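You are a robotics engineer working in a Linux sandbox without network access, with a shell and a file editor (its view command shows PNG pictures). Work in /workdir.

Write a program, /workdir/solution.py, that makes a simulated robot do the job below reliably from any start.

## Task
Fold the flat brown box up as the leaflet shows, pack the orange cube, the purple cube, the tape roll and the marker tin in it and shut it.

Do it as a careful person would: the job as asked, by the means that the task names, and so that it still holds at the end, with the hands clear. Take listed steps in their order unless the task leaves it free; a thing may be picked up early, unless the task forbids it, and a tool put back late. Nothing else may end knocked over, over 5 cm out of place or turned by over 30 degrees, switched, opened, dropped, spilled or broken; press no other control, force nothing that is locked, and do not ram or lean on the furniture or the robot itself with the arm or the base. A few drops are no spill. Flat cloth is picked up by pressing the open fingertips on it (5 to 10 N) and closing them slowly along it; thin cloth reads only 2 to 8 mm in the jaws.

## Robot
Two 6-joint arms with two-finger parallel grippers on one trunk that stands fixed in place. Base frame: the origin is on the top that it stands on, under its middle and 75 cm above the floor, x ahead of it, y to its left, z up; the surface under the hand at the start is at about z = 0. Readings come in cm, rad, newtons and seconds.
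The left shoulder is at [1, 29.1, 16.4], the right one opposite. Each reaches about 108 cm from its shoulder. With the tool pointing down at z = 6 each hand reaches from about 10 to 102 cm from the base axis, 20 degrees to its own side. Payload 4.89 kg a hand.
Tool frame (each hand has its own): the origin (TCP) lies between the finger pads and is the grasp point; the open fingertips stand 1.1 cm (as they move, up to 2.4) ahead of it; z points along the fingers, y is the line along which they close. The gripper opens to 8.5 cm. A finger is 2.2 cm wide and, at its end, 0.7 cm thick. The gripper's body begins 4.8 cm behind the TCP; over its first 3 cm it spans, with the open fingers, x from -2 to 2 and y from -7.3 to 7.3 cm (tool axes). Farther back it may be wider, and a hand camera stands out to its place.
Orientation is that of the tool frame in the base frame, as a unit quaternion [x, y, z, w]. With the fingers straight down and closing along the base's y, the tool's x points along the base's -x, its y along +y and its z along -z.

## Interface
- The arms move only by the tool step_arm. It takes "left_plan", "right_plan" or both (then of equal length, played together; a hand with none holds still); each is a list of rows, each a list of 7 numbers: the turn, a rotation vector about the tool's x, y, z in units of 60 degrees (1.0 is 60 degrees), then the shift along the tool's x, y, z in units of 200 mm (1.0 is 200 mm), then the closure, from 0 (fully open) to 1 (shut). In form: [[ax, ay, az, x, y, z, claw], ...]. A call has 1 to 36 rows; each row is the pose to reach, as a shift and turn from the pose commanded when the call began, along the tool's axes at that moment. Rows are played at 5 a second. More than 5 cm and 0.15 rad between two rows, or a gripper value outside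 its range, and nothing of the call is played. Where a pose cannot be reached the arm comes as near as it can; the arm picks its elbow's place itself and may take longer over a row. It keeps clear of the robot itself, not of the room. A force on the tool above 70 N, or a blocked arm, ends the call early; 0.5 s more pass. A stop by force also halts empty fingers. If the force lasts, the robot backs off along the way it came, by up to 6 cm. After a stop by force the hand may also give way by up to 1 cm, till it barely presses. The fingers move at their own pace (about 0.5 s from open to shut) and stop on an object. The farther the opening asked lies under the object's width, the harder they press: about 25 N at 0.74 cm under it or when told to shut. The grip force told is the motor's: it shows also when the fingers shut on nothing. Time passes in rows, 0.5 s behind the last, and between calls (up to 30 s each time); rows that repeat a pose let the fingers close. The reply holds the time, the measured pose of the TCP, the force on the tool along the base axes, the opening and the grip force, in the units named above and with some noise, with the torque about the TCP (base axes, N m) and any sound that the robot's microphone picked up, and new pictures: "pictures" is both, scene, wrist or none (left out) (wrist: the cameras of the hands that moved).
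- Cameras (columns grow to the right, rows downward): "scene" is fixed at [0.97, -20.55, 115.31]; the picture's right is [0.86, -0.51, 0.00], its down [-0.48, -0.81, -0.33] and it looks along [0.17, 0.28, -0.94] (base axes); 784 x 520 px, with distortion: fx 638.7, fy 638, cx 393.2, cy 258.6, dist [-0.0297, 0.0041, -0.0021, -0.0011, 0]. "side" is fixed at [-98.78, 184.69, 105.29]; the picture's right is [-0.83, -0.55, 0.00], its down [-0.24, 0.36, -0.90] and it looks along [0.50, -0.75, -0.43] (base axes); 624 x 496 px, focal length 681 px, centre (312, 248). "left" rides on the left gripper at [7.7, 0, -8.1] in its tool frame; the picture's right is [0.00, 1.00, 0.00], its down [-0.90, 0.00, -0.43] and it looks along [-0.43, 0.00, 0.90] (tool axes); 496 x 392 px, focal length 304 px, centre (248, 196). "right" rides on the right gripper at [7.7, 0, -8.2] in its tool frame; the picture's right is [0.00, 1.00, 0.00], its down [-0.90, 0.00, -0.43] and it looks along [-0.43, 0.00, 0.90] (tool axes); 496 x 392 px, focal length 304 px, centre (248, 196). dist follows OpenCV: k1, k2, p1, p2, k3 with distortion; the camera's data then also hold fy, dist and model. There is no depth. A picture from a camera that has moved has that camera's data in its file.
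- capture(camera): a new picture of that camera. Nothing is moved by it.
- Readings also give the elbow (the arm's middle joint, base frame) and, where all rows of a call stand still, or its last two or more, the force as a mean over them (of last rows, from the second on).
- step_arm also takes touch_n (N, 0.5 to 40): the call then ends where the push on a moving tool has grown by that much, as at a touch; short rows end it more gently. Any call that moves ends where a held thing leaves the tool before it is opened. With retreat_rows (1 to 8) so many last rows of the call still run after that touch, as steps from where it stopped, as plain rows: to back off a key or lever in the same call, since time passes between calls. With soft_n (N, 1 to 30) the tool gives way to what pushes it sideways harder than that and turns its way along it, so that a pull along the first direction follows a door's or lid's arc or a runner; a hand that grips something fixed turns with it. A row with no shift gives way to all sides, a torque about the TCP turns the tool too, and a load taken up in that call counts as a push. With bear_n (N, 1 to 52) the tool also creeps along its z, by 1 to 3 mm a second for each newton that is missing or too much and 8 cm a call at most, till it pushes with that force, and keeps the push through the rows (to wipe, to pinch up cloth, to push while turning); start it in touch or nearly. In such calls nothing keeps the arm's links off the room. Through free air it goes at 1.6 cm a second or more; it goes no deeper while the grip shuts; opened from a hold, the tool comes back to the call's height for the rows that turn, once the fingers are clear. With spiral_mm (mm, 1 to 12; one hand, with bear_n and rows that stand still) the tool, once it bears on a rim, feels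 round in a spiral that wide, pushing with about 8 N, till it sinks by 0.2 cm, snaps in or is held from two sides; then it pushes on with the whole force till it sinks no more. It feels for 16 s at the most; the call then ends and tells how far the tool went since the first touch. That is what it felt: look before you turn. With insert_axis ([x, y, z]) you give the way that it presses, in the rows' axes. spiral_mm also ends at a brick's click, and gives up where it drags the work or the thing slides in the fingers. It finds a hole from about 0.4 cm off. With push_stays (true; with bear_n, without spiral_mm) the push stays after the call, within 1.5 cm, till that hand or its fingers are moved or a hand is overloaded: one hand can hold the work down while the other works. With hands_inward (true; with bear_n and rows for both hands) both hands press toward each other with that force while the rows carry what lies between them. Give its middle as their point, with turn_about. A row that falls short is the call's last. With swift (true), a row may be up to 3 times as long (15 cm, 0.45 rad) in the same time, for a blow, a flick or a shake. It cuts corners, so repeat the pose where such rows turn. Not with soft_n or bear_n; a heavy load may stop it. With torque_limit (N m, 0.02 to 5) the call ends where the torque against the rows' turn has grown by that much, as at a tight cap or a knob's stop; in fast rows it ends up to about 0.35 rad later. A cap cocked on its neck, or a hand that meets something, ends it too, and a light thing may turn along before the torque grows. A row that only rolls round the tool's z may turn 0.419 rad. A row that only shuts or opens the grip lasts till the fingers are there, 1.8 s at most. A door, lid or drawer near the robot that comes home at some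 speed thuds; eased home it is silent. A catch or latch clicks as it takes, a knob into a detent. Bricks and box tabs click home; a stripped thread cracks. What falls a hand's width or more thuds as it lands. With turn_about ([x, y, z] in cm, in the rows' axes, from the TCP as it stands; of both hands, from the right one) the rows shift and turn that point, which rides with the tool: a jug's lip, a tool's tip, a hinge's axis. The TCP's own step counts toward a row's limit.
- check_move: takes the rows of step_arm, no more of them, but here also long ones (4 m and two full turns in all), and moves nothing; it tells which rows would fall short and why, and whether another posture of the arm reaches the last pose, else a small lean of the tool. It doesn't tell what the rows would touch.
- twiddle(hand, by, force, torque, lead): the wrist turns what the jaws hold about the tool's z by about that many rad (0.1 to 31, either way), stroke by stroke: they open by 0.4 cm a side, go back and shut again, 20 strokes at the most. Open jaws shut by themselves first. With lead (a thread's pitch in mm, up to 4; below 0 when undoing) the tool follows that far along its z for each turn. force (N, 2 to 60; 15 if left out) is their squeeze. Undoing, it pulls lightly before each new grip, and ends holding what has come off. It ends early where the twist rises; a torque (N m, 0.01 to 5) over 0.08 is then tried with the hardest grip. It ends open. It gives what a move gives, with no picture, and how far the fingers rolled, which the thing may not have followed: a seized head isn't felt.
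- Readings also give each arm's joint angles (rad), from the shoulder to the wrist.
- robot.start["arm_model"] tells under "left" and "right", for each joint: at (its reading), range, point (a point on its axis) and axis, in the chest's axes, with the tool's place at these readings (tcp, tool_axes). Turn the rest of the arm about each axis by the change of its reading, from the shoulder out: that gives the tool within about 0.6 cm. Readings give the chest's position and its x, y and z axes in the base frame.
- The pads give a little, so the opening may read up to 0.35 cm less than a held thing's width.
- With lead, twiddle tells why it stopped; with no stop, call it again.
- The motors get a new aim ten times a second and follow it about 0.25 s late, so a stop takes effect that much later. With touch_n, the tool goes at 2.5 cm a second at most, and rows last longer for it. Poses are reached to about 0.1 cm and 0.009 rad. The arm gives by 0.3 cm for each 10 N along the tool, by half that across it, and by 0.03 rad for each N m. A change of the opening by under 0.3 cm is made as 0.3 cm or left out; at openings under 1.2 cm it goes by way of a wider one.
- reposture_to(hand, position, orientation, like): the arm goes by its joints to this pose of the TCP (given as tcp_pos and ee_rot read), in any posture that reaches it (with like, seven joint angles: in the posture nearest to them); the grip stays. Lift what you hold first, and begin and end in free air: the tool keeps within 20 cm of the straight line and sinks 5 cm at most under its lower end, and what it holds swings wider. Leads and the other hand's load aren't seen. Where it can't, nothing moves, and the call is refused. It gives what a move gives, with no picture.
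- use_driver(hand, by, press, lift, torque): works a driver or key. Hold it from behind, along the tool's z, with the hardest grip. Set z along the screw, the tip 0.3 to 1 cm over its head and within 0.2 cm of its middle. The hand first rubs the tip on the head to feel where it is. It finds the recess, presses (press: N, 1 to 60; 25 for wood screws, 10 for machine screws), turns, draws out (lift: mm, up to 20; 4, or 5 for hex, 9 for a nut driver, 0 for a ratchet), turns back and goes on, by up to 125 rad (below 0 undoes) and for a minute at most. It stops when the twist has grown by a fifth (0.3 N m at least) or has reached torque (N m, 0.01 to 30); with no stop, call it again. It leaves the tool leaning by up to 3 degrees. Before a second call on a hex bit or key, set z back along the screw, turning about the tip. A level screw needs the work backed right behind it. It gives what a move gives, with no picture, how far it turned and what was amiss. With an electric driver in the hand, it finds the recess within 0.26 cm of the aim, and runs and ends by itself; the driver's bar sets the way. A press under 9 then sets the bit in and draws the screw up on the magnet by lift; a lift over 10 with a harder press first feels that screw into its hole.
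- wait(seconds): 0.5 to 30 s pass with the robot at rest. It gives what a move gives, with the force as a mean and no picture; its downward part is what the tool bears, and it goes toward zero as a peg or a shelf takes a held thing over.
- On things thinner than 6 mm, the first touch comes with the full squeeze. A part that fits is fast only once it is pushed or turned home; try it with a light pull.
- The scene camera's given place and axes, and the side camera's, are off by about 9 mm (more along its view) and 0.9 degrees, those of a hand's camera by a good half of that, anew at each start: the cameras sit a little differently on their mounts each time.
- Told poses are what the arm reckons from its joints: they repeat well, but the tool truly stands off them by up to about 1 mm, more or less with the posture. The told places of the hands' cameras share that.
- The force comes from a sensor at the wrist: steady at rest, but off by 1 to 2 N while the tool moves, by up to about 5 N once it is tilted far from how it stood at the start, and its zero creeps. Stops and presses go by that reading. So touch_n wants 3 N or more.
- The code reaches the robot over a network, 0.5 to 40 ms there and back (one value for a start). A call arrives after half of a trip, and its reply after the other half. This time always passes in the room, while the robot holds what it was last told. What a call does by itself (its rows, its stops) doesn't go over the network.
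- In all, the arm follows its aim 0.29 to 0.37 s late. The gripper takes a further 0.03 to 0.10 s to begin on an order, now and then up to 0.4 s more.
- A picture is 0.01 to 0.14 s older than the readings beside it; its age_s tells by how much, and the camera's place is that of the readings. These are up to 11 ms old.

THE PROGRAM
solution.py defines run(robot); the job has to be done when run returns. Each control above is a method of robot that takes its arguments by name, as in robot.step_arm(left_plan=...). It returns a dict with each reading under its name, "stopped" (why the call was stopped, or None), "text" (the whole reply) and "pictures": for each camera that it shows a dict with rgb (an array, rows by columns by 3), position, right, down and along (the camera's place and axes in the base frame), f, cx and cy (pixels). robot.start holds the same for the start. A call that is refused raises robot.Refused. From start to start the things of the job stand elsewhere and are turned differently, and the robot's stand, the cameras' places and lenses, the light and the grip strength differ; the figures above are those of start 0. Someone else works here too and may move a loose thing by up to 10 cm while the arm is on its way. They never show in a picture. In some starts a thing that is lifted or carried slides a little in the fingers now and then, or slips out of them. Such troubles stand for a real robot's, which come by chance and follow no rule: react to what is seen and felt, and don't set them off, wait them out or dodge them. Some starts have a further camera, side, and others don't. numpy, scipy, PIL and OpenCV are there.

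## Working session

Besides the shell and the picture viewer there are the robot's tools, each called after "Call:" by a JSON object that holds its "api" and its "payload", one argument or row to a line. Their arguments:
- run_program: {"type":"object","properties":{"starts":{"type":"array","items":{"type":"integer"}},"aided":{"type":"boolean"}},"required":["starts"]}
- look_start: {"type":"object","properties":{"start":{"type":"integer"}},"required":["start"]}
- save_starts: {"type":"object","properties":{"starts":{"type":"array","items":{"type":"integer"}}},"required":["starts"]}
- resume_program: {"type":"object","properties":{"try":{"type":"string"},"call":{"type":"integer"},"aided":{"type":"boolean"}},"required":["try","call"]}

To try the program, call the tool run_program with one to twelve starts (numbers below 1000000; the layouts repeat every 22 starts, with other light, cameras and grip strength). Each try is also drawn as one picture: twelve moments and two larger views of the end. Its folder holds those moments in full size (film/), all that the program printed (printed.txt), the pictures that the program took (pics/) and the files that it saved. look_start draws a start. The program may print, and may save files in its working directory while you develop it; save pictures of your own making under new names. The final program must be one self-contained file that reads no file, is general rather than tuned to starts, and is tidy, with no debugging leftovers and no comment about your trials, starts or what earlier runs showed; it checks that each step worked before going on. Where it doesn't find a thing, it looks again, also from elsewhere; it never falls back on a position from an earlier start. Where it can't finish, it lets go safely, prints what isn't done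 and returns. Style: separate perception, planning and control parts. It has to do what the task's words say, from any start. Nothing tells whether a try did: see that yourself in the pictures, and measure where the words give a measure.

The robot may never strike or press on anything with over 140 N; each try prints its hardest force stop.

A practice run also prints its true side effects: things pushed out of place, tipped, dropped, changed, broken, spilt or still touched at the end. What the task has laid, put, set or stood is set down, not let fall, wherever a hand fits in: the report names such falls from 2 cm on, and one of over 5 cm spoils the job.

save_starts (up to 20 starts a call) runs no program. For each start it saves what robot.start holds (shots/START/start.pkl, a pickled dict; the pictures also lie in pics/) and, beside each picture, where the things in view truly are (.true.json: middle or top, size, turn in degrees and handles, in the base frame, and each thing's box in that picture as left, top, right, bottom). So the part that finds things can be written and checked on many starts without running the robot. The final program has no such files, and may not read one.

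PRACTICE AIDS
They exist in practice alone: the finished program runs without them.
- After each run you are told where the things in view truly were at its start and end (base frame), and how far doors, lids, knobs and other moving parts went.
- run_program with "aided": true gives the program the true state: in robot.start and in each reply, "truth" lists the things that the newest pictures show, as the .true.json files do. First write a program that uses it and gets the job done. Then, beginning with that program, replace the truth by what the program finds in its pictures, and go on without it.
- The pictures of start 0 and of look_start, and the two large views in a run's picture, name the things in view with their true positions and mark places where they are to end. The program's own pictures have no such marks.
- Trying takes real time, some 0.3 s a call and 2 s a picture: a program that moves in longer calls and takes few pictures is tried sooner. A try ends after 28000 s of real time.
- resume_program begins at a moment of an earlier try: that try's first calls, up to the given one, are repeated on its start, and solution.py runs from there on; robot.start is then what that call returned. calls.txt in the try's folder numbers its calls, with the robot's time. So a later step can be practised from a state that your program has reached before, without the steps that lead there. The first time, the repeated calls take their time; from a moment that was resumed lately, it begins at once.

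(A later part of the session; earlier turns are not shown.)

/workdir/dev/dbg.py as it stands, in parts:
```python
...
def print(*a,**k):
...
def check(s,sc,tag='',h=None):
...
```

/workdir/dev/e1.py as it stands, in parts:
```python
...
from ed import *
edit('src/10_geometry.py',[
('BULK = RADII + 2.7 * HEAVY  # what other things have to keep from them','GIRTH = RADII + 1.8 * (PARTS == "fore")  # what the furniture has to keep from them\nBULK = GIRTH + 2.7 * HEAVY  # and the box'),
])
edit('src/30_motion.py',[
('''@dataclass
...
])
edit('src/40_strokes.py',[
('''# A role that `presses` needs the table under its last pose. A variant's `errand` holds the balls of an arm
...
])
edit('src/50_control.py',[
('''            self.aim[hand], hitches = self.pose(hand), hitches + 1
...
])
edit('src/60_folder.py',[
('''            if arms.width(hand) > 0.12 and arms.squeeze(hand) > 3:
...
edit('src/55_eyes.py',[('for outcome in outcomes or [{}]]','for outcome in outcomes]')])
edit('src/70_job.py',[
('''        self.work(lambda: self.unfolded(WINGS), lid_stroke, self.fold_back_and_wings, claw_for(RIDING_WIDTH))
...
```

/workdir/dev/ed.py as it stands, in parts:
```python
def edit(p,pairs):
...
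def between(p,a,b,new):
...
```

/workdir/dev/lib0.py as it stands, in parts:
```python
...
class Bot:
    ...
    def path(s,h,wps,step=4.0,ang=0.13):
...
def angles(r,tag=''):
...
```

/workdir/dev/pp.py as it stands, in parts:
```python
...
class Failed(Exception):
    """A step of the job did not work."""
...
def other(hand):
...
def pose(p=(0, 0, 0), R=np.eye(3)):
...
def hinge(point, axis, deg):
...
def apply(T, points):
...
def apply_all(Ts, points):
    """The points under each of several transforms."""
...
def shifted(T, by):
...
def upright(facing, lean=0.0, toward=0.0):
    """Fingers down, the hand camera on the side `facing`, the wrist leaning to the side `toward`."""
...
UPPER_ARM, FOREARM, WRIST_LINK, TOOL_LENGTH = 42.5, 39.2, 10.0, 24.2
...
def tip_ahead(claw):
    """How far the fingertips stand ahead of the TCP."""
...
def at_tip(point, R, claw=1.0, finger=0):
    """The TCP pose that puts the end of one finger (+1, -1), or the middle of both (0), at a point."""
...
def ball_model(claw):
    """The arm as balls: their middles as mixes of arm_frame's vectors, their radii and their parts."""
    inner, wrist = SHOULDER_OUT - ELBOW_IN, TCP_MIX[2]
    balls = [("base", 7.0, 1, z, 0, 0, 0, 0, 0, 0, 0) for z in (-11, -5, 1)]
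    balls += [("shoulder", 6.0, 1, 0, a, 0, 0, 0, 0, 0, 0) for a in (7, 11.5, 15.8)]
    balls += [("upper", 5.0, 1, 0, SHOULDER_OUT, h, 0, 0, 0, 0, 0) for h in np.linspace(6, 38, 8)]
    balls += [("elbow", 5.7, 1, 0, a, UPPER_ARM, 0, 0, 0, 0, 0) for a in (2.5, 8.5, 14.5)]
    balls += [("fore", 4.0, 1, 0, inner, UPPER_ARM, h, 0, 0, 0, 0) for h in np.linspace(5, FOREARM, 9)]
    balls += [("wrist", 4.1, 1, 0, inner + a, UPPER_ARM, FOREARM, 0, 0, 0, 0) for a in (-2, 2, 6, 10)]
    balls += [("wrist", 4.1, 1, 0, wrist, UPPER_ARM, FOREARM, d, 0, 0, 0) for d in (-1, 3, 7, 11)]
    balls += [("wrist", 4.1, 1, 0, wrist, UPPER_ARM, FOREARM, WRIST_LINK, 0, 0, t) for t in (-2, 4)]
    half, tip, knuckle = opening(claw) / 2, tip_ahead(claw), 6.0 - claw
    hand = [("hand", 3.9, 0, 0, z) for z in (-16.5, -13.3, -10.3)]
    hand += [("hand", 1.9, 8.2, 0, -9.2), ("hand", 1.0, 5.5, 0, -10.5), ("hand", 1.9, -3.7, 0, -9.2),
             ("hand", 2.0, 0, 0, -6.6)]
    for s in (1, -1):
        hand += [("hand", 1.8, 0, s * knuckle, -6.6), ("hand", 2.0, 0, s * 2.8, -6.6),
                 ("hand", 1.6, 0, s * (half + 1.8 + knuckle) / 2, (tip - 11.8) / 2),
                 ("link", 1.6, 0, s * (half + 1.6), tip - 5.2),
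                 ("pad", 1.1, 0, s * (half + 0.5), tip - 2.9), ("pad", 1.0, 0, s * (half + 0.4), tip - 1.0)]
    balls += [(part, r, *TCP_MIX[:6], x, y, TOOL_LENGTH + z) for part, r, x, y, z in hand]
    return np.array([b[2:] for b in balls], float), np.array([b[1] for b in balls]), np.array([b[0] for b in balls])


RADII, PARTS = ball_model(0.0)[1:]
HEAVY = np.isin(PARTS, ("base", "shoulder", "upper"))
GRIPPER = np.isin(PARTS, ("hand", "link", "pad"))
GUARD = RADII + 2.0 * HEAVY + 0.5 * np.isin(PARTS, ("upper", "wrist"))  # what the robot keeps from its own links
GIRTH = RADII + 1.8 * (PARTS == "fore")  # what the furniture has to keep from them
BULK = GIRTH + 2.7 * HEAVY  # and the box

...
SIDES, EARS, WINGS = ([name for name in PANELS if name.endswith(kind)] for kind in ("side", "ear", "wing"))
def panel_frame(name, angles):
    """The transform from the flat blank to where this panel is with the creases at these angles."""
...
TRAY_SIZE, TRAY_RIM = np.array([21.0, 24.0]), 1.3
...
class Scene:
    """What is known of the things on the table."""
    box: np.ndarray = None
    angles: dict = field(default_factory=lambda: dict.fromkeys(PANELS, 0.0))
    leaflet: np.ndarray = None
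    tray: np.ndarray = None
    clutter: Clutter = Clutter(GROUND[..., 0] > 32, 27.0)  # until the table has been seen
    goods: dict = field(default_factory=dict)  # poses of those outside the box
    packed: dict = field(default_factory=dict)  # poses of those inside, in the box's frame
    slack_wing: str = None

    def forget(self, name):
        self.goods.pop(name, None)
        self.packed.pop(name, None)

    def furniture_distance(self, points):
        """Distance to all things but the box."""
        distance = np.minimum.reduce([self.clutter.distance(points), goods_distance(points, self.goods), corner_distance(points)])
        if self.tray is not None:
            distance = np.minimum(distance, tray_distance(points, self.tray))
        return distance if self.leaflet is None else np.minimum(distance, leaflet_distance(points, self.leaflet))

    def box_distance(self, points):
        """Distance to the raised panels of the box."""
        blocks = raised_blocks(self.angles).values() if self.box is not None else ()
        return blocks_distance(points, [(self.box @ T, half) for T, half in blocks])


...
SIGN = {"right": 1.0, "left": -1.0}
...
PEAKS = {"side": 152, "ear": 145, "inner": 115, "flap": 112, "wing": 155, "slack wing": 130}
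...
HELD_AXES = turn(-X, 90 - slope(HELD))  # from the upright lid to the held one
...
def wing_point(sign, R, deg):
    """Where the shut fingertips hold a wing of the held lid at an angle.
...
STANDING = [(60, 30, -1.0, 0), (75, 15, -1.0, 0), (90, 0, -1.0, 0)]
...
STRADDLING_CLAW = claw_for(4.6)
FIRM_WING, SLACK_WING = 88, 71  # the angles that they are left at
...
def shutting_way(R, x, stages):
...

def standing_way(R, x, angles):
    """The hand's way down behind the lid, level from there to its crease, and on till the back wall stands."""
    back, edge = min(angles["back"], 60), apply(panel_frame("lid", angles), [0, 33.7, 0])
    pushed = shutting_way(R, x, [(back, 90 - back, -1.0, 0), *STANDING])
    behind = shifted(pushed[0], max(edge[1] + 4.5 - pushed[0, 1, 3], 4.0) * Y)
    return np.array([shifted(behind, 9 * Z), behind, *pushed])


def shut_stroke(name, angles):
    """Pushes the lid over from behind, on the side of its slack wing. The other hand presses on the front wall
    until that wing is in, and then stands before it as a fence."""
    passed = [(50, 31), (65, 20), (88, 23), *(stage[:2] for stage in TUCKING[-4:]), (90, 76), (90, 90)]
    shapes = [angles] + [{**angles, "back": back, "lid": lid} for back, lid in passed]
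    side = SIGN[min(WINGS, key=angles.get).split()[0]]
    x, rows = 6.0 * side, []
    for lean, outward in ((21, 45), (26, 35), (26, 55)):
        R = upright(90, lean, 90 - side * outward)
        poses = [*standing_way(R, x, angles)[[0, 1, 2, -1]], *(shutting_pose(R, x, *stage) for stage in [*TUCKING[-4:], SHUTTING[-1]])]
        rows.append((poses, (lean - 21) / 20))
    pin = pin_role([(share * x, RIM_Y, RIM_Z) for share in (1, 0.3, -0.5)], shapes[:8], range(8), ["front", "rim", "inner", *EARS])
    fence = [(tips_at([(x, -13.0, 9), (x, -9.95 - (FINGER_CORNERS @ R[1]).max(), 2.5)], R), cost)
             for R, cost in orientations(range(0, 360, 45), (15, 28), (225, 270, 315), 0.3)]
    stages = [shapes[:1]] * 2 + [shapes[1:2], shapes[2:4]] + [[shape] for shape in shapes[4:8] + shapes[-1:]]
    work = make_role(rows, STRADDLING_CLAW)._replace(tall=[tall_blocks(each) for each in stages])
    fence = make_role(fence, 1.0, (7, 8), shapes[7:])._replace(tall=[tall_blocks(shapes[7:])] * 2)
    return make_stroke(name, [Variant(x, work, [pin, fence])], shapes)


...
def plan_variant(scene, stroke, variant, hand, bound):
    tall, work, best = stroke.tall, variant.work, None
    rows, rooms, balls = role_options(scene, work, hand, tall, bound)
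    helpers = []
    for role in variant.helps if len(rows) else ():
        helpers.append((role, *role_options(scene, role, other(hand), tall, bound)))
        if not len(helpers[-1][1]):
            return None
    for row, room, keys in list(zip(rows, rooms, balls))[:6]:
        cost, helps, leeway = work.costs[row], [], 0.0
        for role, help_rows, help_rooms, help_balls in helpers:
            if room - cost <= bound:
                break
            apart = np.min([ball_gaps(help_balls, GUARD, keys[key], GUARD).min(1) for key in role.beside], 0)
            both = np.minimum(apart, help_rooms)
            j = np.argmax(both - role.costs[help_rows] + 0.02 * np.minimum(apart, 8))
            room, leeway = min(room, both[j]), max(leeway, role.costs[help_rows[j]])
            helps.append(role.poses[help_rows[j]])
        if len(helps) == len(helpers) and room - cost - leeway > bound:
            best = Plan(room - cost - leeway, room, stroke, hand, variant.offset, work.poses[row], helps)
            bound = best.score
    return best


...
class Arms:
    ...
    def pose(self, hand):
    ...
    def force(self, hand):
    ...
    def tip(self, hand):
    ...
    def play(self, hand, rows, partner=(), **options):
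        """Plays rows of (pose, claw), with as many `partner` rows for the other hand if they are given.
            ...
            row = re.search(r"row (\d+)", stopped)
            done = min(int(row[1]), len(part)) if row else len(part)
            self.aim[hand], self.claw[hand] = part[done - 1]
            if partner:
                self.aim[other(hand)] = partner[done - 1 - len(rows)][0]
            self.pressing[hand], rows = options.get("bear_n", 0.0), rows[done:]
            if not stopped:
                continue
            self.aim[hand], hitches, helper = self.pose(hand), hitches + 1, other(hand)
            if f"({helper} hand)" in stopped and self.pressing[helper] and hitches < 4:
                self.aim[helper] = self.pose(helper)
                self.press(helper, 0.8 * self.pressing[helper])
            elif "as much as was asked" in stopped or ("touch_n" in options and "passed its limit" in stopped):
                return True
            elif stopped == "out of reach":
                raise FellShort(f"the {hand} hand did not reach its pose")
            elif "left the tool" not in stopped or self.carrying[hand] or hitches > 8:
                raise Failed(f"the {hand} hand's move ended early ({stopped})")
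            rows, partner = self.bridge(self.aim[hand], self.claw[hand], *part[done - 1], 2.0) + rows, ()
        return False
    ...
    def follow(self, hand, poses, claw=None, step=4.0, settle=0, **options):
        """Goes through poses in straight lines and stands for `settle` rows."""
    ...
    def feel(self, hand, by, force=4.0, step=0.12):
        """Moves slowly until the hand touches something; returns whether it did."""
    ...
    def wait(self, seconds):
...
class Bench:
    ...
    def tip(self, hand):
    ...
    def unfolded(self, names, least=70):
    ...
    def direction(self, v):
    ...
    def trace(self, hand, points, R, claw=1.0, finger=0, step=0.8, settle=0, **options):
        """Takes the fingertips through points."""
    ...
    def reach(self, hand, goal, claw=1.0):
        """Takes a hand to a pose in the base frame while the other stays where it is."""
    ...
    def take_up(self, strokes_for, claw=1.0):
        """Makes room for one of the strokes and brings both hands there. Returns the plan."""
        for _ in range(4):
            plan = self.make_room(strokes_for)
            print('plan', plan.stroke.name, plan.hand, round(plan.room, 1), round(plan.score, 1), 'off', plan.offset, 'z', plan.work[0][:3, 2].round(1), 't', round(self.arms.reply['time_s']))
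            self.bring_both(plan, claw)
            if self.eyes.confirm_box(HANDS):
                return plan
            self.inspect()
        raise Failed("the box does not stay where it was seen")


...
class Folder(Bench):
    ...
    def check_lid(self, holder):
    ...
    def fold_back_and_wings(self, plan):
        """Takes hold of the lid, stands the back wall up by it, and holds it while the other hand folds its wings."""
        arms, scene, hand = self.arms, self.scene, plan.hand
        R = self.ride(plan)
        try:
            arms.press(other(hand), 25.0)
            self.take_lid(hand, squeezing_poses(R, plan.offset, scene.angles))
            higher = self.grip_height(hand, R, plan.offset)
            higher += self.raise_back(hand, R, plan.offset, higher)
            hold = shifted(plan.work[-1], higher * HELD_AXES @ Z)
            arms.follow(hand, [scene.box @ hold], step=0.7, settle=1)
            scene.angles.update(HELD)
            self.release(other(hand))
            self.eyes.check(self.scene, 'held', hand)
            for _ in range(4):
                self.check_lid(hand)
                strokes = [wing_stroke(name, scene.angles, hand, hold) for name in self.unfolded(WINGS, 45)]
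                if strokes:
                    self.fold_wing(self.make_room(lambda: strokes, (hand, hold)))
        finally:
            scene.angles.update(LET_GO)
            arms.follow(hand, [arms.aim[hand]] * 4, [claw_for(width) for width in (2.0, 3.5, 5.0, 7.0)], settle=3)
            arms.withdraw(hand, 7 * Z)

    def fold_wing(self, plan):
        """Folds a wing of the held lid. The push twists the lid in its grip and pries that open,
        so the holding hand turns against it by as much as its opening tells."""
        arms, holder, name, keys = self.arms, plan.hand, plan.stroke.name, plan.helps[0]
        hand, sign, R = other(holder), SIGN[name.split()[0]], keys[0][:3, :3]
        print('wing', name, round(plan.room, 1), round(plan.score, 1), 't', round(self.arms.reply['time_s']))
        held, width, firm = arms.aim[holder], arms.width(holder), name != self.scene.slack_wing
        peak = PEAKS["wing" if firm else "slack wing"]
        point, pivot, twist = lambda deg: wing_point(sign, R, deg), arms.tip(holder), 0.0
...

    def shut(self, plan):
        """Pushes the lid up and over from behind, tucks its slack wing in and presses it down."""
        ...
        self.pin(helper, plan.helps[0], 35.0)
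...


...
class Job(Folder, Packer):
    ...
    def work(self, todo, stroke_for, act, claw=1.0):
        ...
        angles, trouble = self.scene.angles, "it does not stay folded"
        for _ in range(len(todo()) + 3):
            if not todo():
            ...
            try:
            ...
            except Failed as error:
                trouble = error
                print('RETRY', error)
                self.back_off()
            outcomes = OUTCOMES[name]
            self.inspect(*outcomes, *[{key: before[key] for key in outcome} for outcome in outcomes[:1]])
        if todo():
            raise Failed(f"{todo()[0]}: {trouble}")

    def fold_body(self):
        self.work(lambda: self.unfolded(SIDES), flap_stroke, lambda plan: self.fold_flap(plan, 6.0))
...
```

```bash
cd /workdir && cp -r src src_110 && python3 - <<'EOF'
import sys; sys.path.insert(0,'dev')
from ed import *
edit('src/10_geometry.py',[('''    balls += [("fore", 4.0, 1, 0, inner, UPPER_ARM, h, 0, 0, 0, 0) for h in np.linspace(5, FOREARM, 9)]
''','''    balls += [("fore", 4.0, 1, 0, inner, UPPER_ARM, h, 0, 0, 0, 0) for h in np.linspace(5, FOREARM, 9)]
'''),('''GIRTH = RADII''','''CUFF = np.isin(range(len(PARTS)), np.argmax(PARTS == "wrist") - np.arange(2))  # where the forearm meets the wrist
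GIRTH = RADII'''),('''GUARD = RADII + 2.0 * HEAVY + 0.5 * np.isin(PARTS, ("upper", "wrist"))  # what the robot keeps from its own links
CUFF = np.isin(range(len(PARTS)), np.argmax(PARTS == "wrist") - np.arange(2))  # where the forearm meets the wrist
''','''CUFF = np.isin(range(len(PARTS)), np.argmax(PARTS == "wrist") - np.arange(2))  # where the forearm meets the wrist
GUARD = RADII + 2.0 * HEAVY + 1.3 * CUFF + 0.5 * np.isin(PARTS, ("upper", "wrist"))  # what the robot keeps from its own links
''')])
edit('src/30_motion.py',[('''    slack_wing: str = None
''','''    slack_wing: str = None
    trust: float = 1.0  # what room between the arms counts for; less when the robot has refused to bring them close
''')])
edit('src/40_strokes.py',[('''            both = np.minimum(apart, help_rooms)
''','''            both = np.minimum.reduce([apart, scene.trust * apart, help_rooms])
'''),('[[0, 1, 2, -1]]','[[0, 1, 3, -1]]')])
between('src/40_strokes.py','def standing_way','def shut_stroke','''def standing_way(R, x, angles):
    """The hand's way down behind the lid, from there to its crease, and on till the back wall stands.
    It comes in high enough to pass over the tray's rim."""
    back, edge = min(angles["back"], 60), apply(panel_frame("lid", angles), [0, 33.7, 0])
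    pushed = shutting_way(R, x, [(back, 90 - back, -1.0, 0), *STANDING])
    near = shifted(pushed[0], [0, 2.0, TRAY_RIM + 0.5])
    behind = shifted(near, max(edge[1] + 4.5 - near[1, 3], 2.0) * Y)
    return np.array([shifted(behind, 7 * Z), behind, near, *pushed])


''')
edit('src/50_control.py',[('''            self.aim[hand], hitches, helper = self.pose(hand), hitches + 1, other(hand)
''','''            self.aim[hand], hitches, helper = self.pose(hand), hitches + 1, other(hand)
            if partner and stopped == "out of reach":
                self.aim[helper] = self.pose(helper)
''')])
between('src/60_folder.py','    def fold_wing(','    def shut(','''    def sweep_wing(self, holder, sign, R, peak):
        """Pushes a wing of the held lid round and returns the angle that it has reached. The push twists the lid
        in its grip and pries that open, so the holding hand turns against it by as much as its opening tells."""
        arms, up = self.arms, self.direction(HELD_AXES @ Z)
        held, width, pivot, twist = arms.aim[holder], arms.width(holder), arms.tip(holder), 0.0
        reached = -25
        for end in (10, 22, 33, 44, 56, 72, 90, 108, peak):
            count = (end - reached) // 6 + 1
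            shares = np.minimum(np.arange(1, count + 3) / count, 1)
            pried = np.degrees(np.clip(arms.width(holder) - width, 0, 0.7) / 2.2)
            wanted = np.interp(end, [0, 30, 56, 90], [0, pried + 4.0, pried + 4.0, 0.5 * pried])
            pushing = [self.scene.box @ at_tip(wing_point(sign, R, deg), R) for deg in reached + shares * (end - reached)]
            holding = [hinge(pivot, up, sign * deg) @ held for deg in twist + shares * (wanted - twist)]
            try:
                arms.play(other(holder), [(T, 1.0) for T in pushing], [(T, 1.0) for T in holding])
            except FellShort:
                self.scene.trust /= 2
                print('RETRY wing fell short')
                break
            reached, twist = end, wanted
            print('      ', end, round(twist, 1), arms.width(holder), np.linalg.norm(arms.force(other(holder))).round(1), end='')
        arms.follow(holder, [held], step=0.5, settle=1)
        return reached

    def fold_wing(self, plan):
        """Folds a wing of the held lid and keeps it so while its crease sets. If it does not push back on the
        fingers then, or the grip stays pried open, the fingers have slipped past it."""
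        arms, holder, name, keys = self.arms, plan.hand, plan.stroke.name, plan.helps[0]
        hand, sign, R, firm = other(holder), SIGN[name.split()[0]], keys[0][:3, :3], name != self.scene.slack_wing
        print('wing', name, round(plan.room, 1), round(plan.score, 1), 't', round(self.arms.reply['time_s']))
        peak, rest = (PEAKS["wing"], FIRM_WING) if firm else (PEAKS["slack wing"], SLACK_WING)
        self.reach(hand, self.scene.box @ keys[0])
        self.check_lid(holder)
        self.trace(hand, [wing_point(sign, R, -25)], R, step=1.5, settle=3)
        zero, width = arms.force(hand), arms.width(holder)
        reached, slipped = self.sweep_wing(holder, sign, R, peak), False
        if reached == peak:
            if firm:
                arms.feel(hand, self.direction(HELD_AXES @ [-0.3 * sign, 0.7, 0]), 9.0)
            arms.wait(14.0 if firm else 5.0)
            slipped = np.linalg.norm(arms.force(hand) - zero) < 2.4 or arms.width(holder) >= width + 0.25
            print('   wing push', np.linalg.norm(arms.force(hand) - zero).round(1))
            self.eyes.check(self.scene, 'wing', hand)
        self.scene.angles[name] = 0.0 if slipped else rest * max(reached, 0) / peak
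        way_back = np.array([wing_point(sign, R, deg) for deg in np.linspace(reached - 15, min(reached - 15, 30), 8)])
        self.trace(hand, way_back + slipped * 2.5 * HELD_AXES @ Z, R, step=1.5)

    def push_lid(self, hand, way):
        """Pushes the lid along a way, a short stretch at a time."""
        for poses in np.array_split(way, len(way) // 5):
            if self.arms.follow(hand, self.scene.box @ poses, step=0.8, touch_n=15.0):
                raise Failed("the lid is caught")
            self.eyes.check(self.scene, 'push', hand)

''')
edit('src/60_folder.py',[('self.unfolded(WINGS, 45)','self.unfolded(WINGS, SLACK_WING)'),('''            for _ in range(4):
                self.check_lid(hand)''','''            for _ in range(5):
                self.check_lid(hand)''')])
edit('src/70_job.py',[('self.unfolded(WINGS, 45)','self.unfolded(WINGS, SLACK_WING)'),('len(todo()) + 3','len(todo()) + 5'),
('''                trouble = error
''','''                trouble = error
                if isinstance(error, FellShort):
                    self.scene.trust /= 2
'''),('''            raise Failed(f"{todo()[0]}: {trouble}")
''','''            raise Failed(f"{todo()[0]}: {trouble}")
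        self.scene.trust = 1.0
''')])
EOF
bash dev/mk.sh; python3 dev/und.py dev/pp.py; python3 - <<'EOF'
import sys; sys.path.insert(0,'/workdir/dev')
from st import *
print(np.flatnonzero(CUFF), 71*130/130, 88*155/155)
for lean,out in ((21,45),(26,35),(26,55)):
    R=upright(90,lean,90+out); w=standing_way(R,-6,{'back':41,'lid':18})
    c=np.array([(x,s*y,tip_ahead(STRADDLING_CLAW)) for x in(-1.1,1.1) for s in(1,-1) for y in (2.3,3.0)])
    print(apply_all(w[:5],c)[...,2].min(1), w[:5,:3,3].round(1).tolist())
EOF
cat dev/kin.py | head -80
```

```text
unused globals: ['panel', 'run']
[25 26] 71.0 88.0
[9.33 2.33 2.33 0.53 0.84] [[-8.7, 28.0, 12.3], [-8.7, 28.0, 5.3], [-8.7, 17.4, 5.3], [-8.7, 15.4, 3.5], [-8.7, 15.1, 3.8]]
[9.2  2.2  2.2  0.4  0.62] [[-8.7, 28.0, 12.2], [-8.7, 28.0, 5.2], [-8.7, 17.5, 5.2], [-8.7, 15.5, 3.4], [-8.7, 15.3, 3.6]]
[9.32 2.32 2.32 0.52 0.52] [[-8.8, 28.0, 12.5], [-8.8, 28.0, 5.5], [-8.8, 17.4, 5.5], [-8.8, 15.4, 3.7], [-8.8, 15.1, 3.7]]
"""kinematic dry run of the whole job, with both arms' routes"""
import sys; sys.path.insert(0,'/workdir/dev')
from feas3 import *
import pp,pickle
class Kin(Arms):
    def __init__(s,q):
        s.q=dict(q); s.aim={h:tcp_for(h,q[h]) for h in HANDS}; s.claw=dict.fromkeys(HANDS,0.); s.pressing=dict.fromkeys(HANDS,0.); s.carrying=dict.fromkeys(HANDS,False); s.reply={'time_s':0}; s.held=dict.fromkeys(HANDS,.3); s.clicks=0
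    def pose(s,h): return tcp_for(h,s.q[h])
    def joints(s,h): return s.q[h].copy()
    def force(s,h): return np.zeros(3)
    def width(s,h): return max(opening(s.claw[h]),s.held[h])
    def squeeze(s,h): return 0
    def play(s,h,rows,partner=(),**o):
        if rows:
            q=joints_for(h,rows[-1][0])
            if not np.isfinite(q).all(): raise FellShort('ik')
            s.aim[h],s.claw[h]=rows[-1]; s.q[h]=q; s.pressing[h]=0
        return False
    def feel(s,*a,**k): return True
    def wait(s,t): pass
class NoEyes:
    def look(s,h): return None
    def confirm_box(s,h): return True
    def find_box(s,*a): return True
class Dry2(Job):
    def slide(s,way):
        Bench.slide(s,way); r=Table(s.scene); s.note('>',f'~{r.room_at(way,r.points).min():.1f}')
    def tow(s,*a): Bench.tow(s,*a); r=Table(s.scene); s.note('tow',f'~{r.room_at(a[0],r.points).min():.1f}/{Table(s.scene,a[1:]).holder_room(a[0]).min():.1f}')
    def note(s,tag,x=''): s.out.append(f'{tag}({s.scene.box[0,3]:.0f},{s.scene.box[1,3]:.0f},{yaw_of(s.scene.box):.0f}){x}')
    def did(s,p): s.out.append(f'{short(p.stroke.name)}:{p.hand[0]}{p.room:.1f}')
    def goto(s,h,T,claw=1.): s.arms.follow(h,[s.scene.box@T],claw)
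    def do(s,strokes_for,claw=1.):
        for k in range(3):
            try: p=s.take_up(strokes_for,claw); s.did(p); return p
            except Failed as e:
                s.out.append(f'!!{e}'); s.inspect()
        raise Failed('gave up')
def body(j):
    sc=j.scene; A=sc.angles
    for names,fn,val in ((SIDES,flap_stroke,None),(EARS,ear_stroke,None),(['inner'],flap_stroke,dict(front=47,rim=2,inner=23)),(['roll'],roll_stroke,dict(front=90,rim=90,inner=90)),(['flap'],flap_stroke,dict(flap=60))):
        todo=list(names)
        while todo:
            p=j.do(lambda:[fn(n,A) for n in todo]); todo.remove(p.stroke.name); A.update(val or {p.stroke.name:84})
            if p.stroke.name=='roll': j.goto(p.hand,p.work[-1],.9); j.reach(other(p.hand),sc.box@p.helps[1][0]); j.arms.shift(p.hand,9*Z)
            j.inspect()
def lid(j):
    sc=j.scene; A=sc.angles
    sc.slack_wing=choose_slack_wing(sc); j.out.append('slack='+short(sc.slack_wing)); chosen=choose_lid_grip(sc)
    for k in range(3):
        if not j.unfolded(WINGS,45): return
        p=j.do(lambda:[lid_stroke(n,A,*([] if stands_up(A) else chosen)) for n in j.unfolded(WINGS,45)],.25)
        j.goto(p.hand,p.work[-1]); A.update(HELD)
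        try:
            while j.unfolded(WINGS,45):
                strokes=[wing_stroke(n,A,p.hand,p.work[-1]) for n in j.unfolded(WINGS,45)]
                w=j.make_room(lambda:strokes,(p.hand,p.work[-1])); j.reach(other(p.hand),sc.box@w.helps[0][0]); j.did(w); j.goto(other(p.hand),w.helps[0][1])
                A[w.stroke.name]=SLACK_WING if w.stroke.name==sc.slack_wing else FIRM_WING
        except Failed as e: j.out.append(f'!!{e}')
        A.update(LET_GO); j.arms.claw[p.hand]=.2; j.arms.withdraw(p.hand,7*Z); j.inspect()
    raise Failed('wings')
def rest(j):
    sc=j.scene; A=sc.angles
    for name in [n for n in GOODS if n in sc.goods]:
        for k in range(3):
            try:
                p=j.make_room(lambda:[pack_stroke(sc,name)]); j.bring(p.hand,p.offset[0],.3,sc.box@p.work); T=sc.goods[name]; sc.forget(name)
                j.arms.carrying[p.hand]=True; j.arms.held[p.hand]=GOODS[name].width
                try: j.bring(p.hand,sc.box@p.work[0],1.)
                except Failed: sc.goods[name]=T; raise
                finally: j.arms.carrying[p.hand]=False; j.arms.held[p.hand]=.3; j.arms.claw[p.hand]=.4
                sc.packed[name]=planar(*apply(p.work[1],[0,0,1])[:2],0); j.did(p); break
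            except Failed as e: j.out.append(f'!!{e}')
    A.update(back=42,lid=19); j.view(apply(sc.box,ring(9.,2.,12,True)),(28,36))
    p=j.do(lambda:[shut_stroke('shut',A)],STRADDLING_CLAW)
    j.goto(p.hand,shutting_pose(p.work[0][:3,:3],p.offset,*TUCKING[-1]),STRADDLING_CLAW); A.update(back=87,lid=60); j.reach(other(p.hand),sc.box@p.helps[1][0])
def go(st,stages):
    t0=time.time(); f=f'/tmp/kin_{st}_{stages[0]}.pkl'
    if stages[0]=='body': sc=load(st); q={h:np.array([-.6,-.3,1.75,1.45,np.pi/2,0]) for h in HANDS}
    else: sc,q=pickle.load(open(f,'rb'))
    j=Dry2(Kin(q),sc,NoEyes()); j.out=[]
```

```bash
cd /workdir && ls && wc -l src/*.py && cat dev/mk.sh && cat dev/dbg.py
```

```text
__pycache__
dev
feas
old
pics
runs
shots
solution.py
src
src_093
src_106
src_107
src_109
src_110
start0
view
    19 src/00_head.py
   357 src/10_geometry.py
   287 src/20_perception.py
   119 src/30_motion.py
   666 src/40_strokes.py
   159 src/50_control.py
   106 src/55_eyes.py
   565 src/60_folder.py
   124 src/70_job.py
  2402 total
#!/bin/bash
cd /workdir; cat src/*.py > dev/pp.py; cat src/*.py dev/dbg.py ${1:+dev/$1.py} > solution.py; python3 -m py_compile solution.py


# ---- development harness ----
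import pickle,time
np.set_printoptions(precision=2,suppress=True,linewidth=200)
say=print; DEBUG=open('debug.txt','w')
def print(*a,**k):
    say(*a,**k,file=DEBUG,flush=True)
    if a and isinstance(a[0],str) and re.match('RETRY|Stopped|The box|real|   KEY.*lean',a[0]+' '+' '.join(map(str,a[1:3]))): say(*[str(x)[:150] for x in a],**k)
NAMES={'front wall':'front','wall top':'rim','inner wall':'inner','back wall':'back','lid flap':'flap','right lid wing':'right wing','left lid wing':'left wing'}
def short(n): return n.replace('right ','R').replace('left ','L').replace('front ear','FE').replace('back ear','BE')
class Spy:
    def __init__(s,robot): s.r=robot; s.start=robot.start; s.Refused=robot.Refused; s.last=None; s.n=0; s.keys=set(robot.start)
    def __getattr__(s,name):
        def call(**k):
            r=getattr(s.r,name)(**k); s.n+=1; s.last=r
            if 'left_tcp_pos' in r: CALLS.append((s.n,name,{a:b for a,b in k.items() if 'plan' not in a},{a:b for a,b in r.items() if a not in('pictures','text','truth','arm_model')}))
            for key in r:
                if key not in s.keys and not re.search('taken|stops so far|mean force|still pressing|joints allow|truth|stopped|picture',key): print('   KEY',s.n,key,r[key])
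            for line in r['text'].split('\n'):
                if re.search('click|thud|sound|heard|crack',line): print('   SOUND',s.n,line[:200])
            return r
        return call
LOG=[]; LAST={}; CALLS=[]
def report(eyes,tag):
    seen={}; sc=eyes.scene
    for t in eyes.robot.last.get('truth') or []:
        n=t['name']
        if n=='flat brown box' and sc.box is not None:
            d=np.linalg.inv(planar(*t['centre'][:2],t['yaw']))@sc.box; seen['err']=(round(float(d[0,3]),1),round(float(d[1,3]),1),round(float(yaw_of(d))),t['tilt'])
        elif n.startswith('flat brown') and 'now' in t: seen[short(NAMES.get(n[15:],n[15:]))]=t['now']
    ch={k:v for k,v in seen.items() if type(v)==tuple or abs(v-LAST.get(k,0))>1.5}; LAST.update(ch)
    if ch: print('      T',tag,' '.join(f'{k}={v}' for k,v in sorted(ch.items())))
def spied(name):
    f=getattr(Eyes,name)
    def g(s,*a,**k):
        out=f(s,*a,**k); sc=s.scene
        if name=='look':
            p=dict(s.robot.last['pictures'][a[0]]); p['rgb']=cv2.imencode('.jpg',p['rgb'],[cv2.IMWRITE_JPEG_QUALITY,97,cv2.IMWRITE_JPEG_SAMPLING_FACTOR,cv2.IMWRITE_JPEG_SAMPLING_FACTOR_444])[1]
            import sys; LOG.append(dict(tag=sys._getframe(1).f_code.co_name,call=s.robot.n,hand=a[0],pic=p,truth=s.robot.last.get('truth'),box=sc.box,angles=dict(sc.angles),leaflet=sc.leaflet,tray=sc.tray,goods=dict(sc.goods),packed=dict(sc.packed),mounts=dict(s.mounts),neutral=dict(s.neutral),clutter=sc.clutter.distances<0,carrying=dict(s.arms.carrying),reply={k:v for k,v in s.arms.reply.items() if k not in('pictures','text','truth','arm_model')},claw=dict(s.arms.claw)))
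        else:
            if name!='confirm_box' or not out: print('     =',name,out,'call',s.robot.n,'log',len(LOG)-1,sc.box is not None and (sc.box[:2,3].round(1).tolist(),round(yaw_of(sc.box))))
            report(s,name)
        return out
    setattr(Eyes,name,g)
for _n in ('look','find_box','confirm_box','find_furniture'): spied(_n)
def check(s,sc,tag='',h=None):
    box=sc.box; print('  ',tag,apply(np.linalg.inv(box),s.arms.tip(h)).round(1),'F',(box[:3,:3].T@s.arms.force(h)).round(1),'w',s.arms.width(h),'call',s.robot.n)
    if 'truth' in s.robot.start and tag in CHECKS: s.look(h); report(s,tag)
CHECKS=('ratchet','ridden','back up','held','wing','shut','on','push')
Eyes.check=check
_run=run
def run(robot):
    t0=time.time()
    try:
        spy=Spy(robot); _run(spy)
        if 'truth' in robot.start and LOG:
            for _ in range(2):
                spy.wait(seconds=30); spy.capture(camera=LOG[-1]['hand'])
                say('later',{short(NAMES.get(t['name'][15:],t['name'][15:])):t['now'] for t in spy.last['truth'] if re.search('lid|back wall|side',t['name']) and 'now' in t})
    finally: pickle.dump(LOG,open('log.pkl','wb')); pickle.dump(CALLS,open('calls.pkl','wb')); print('real',time.time()-t0)
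```

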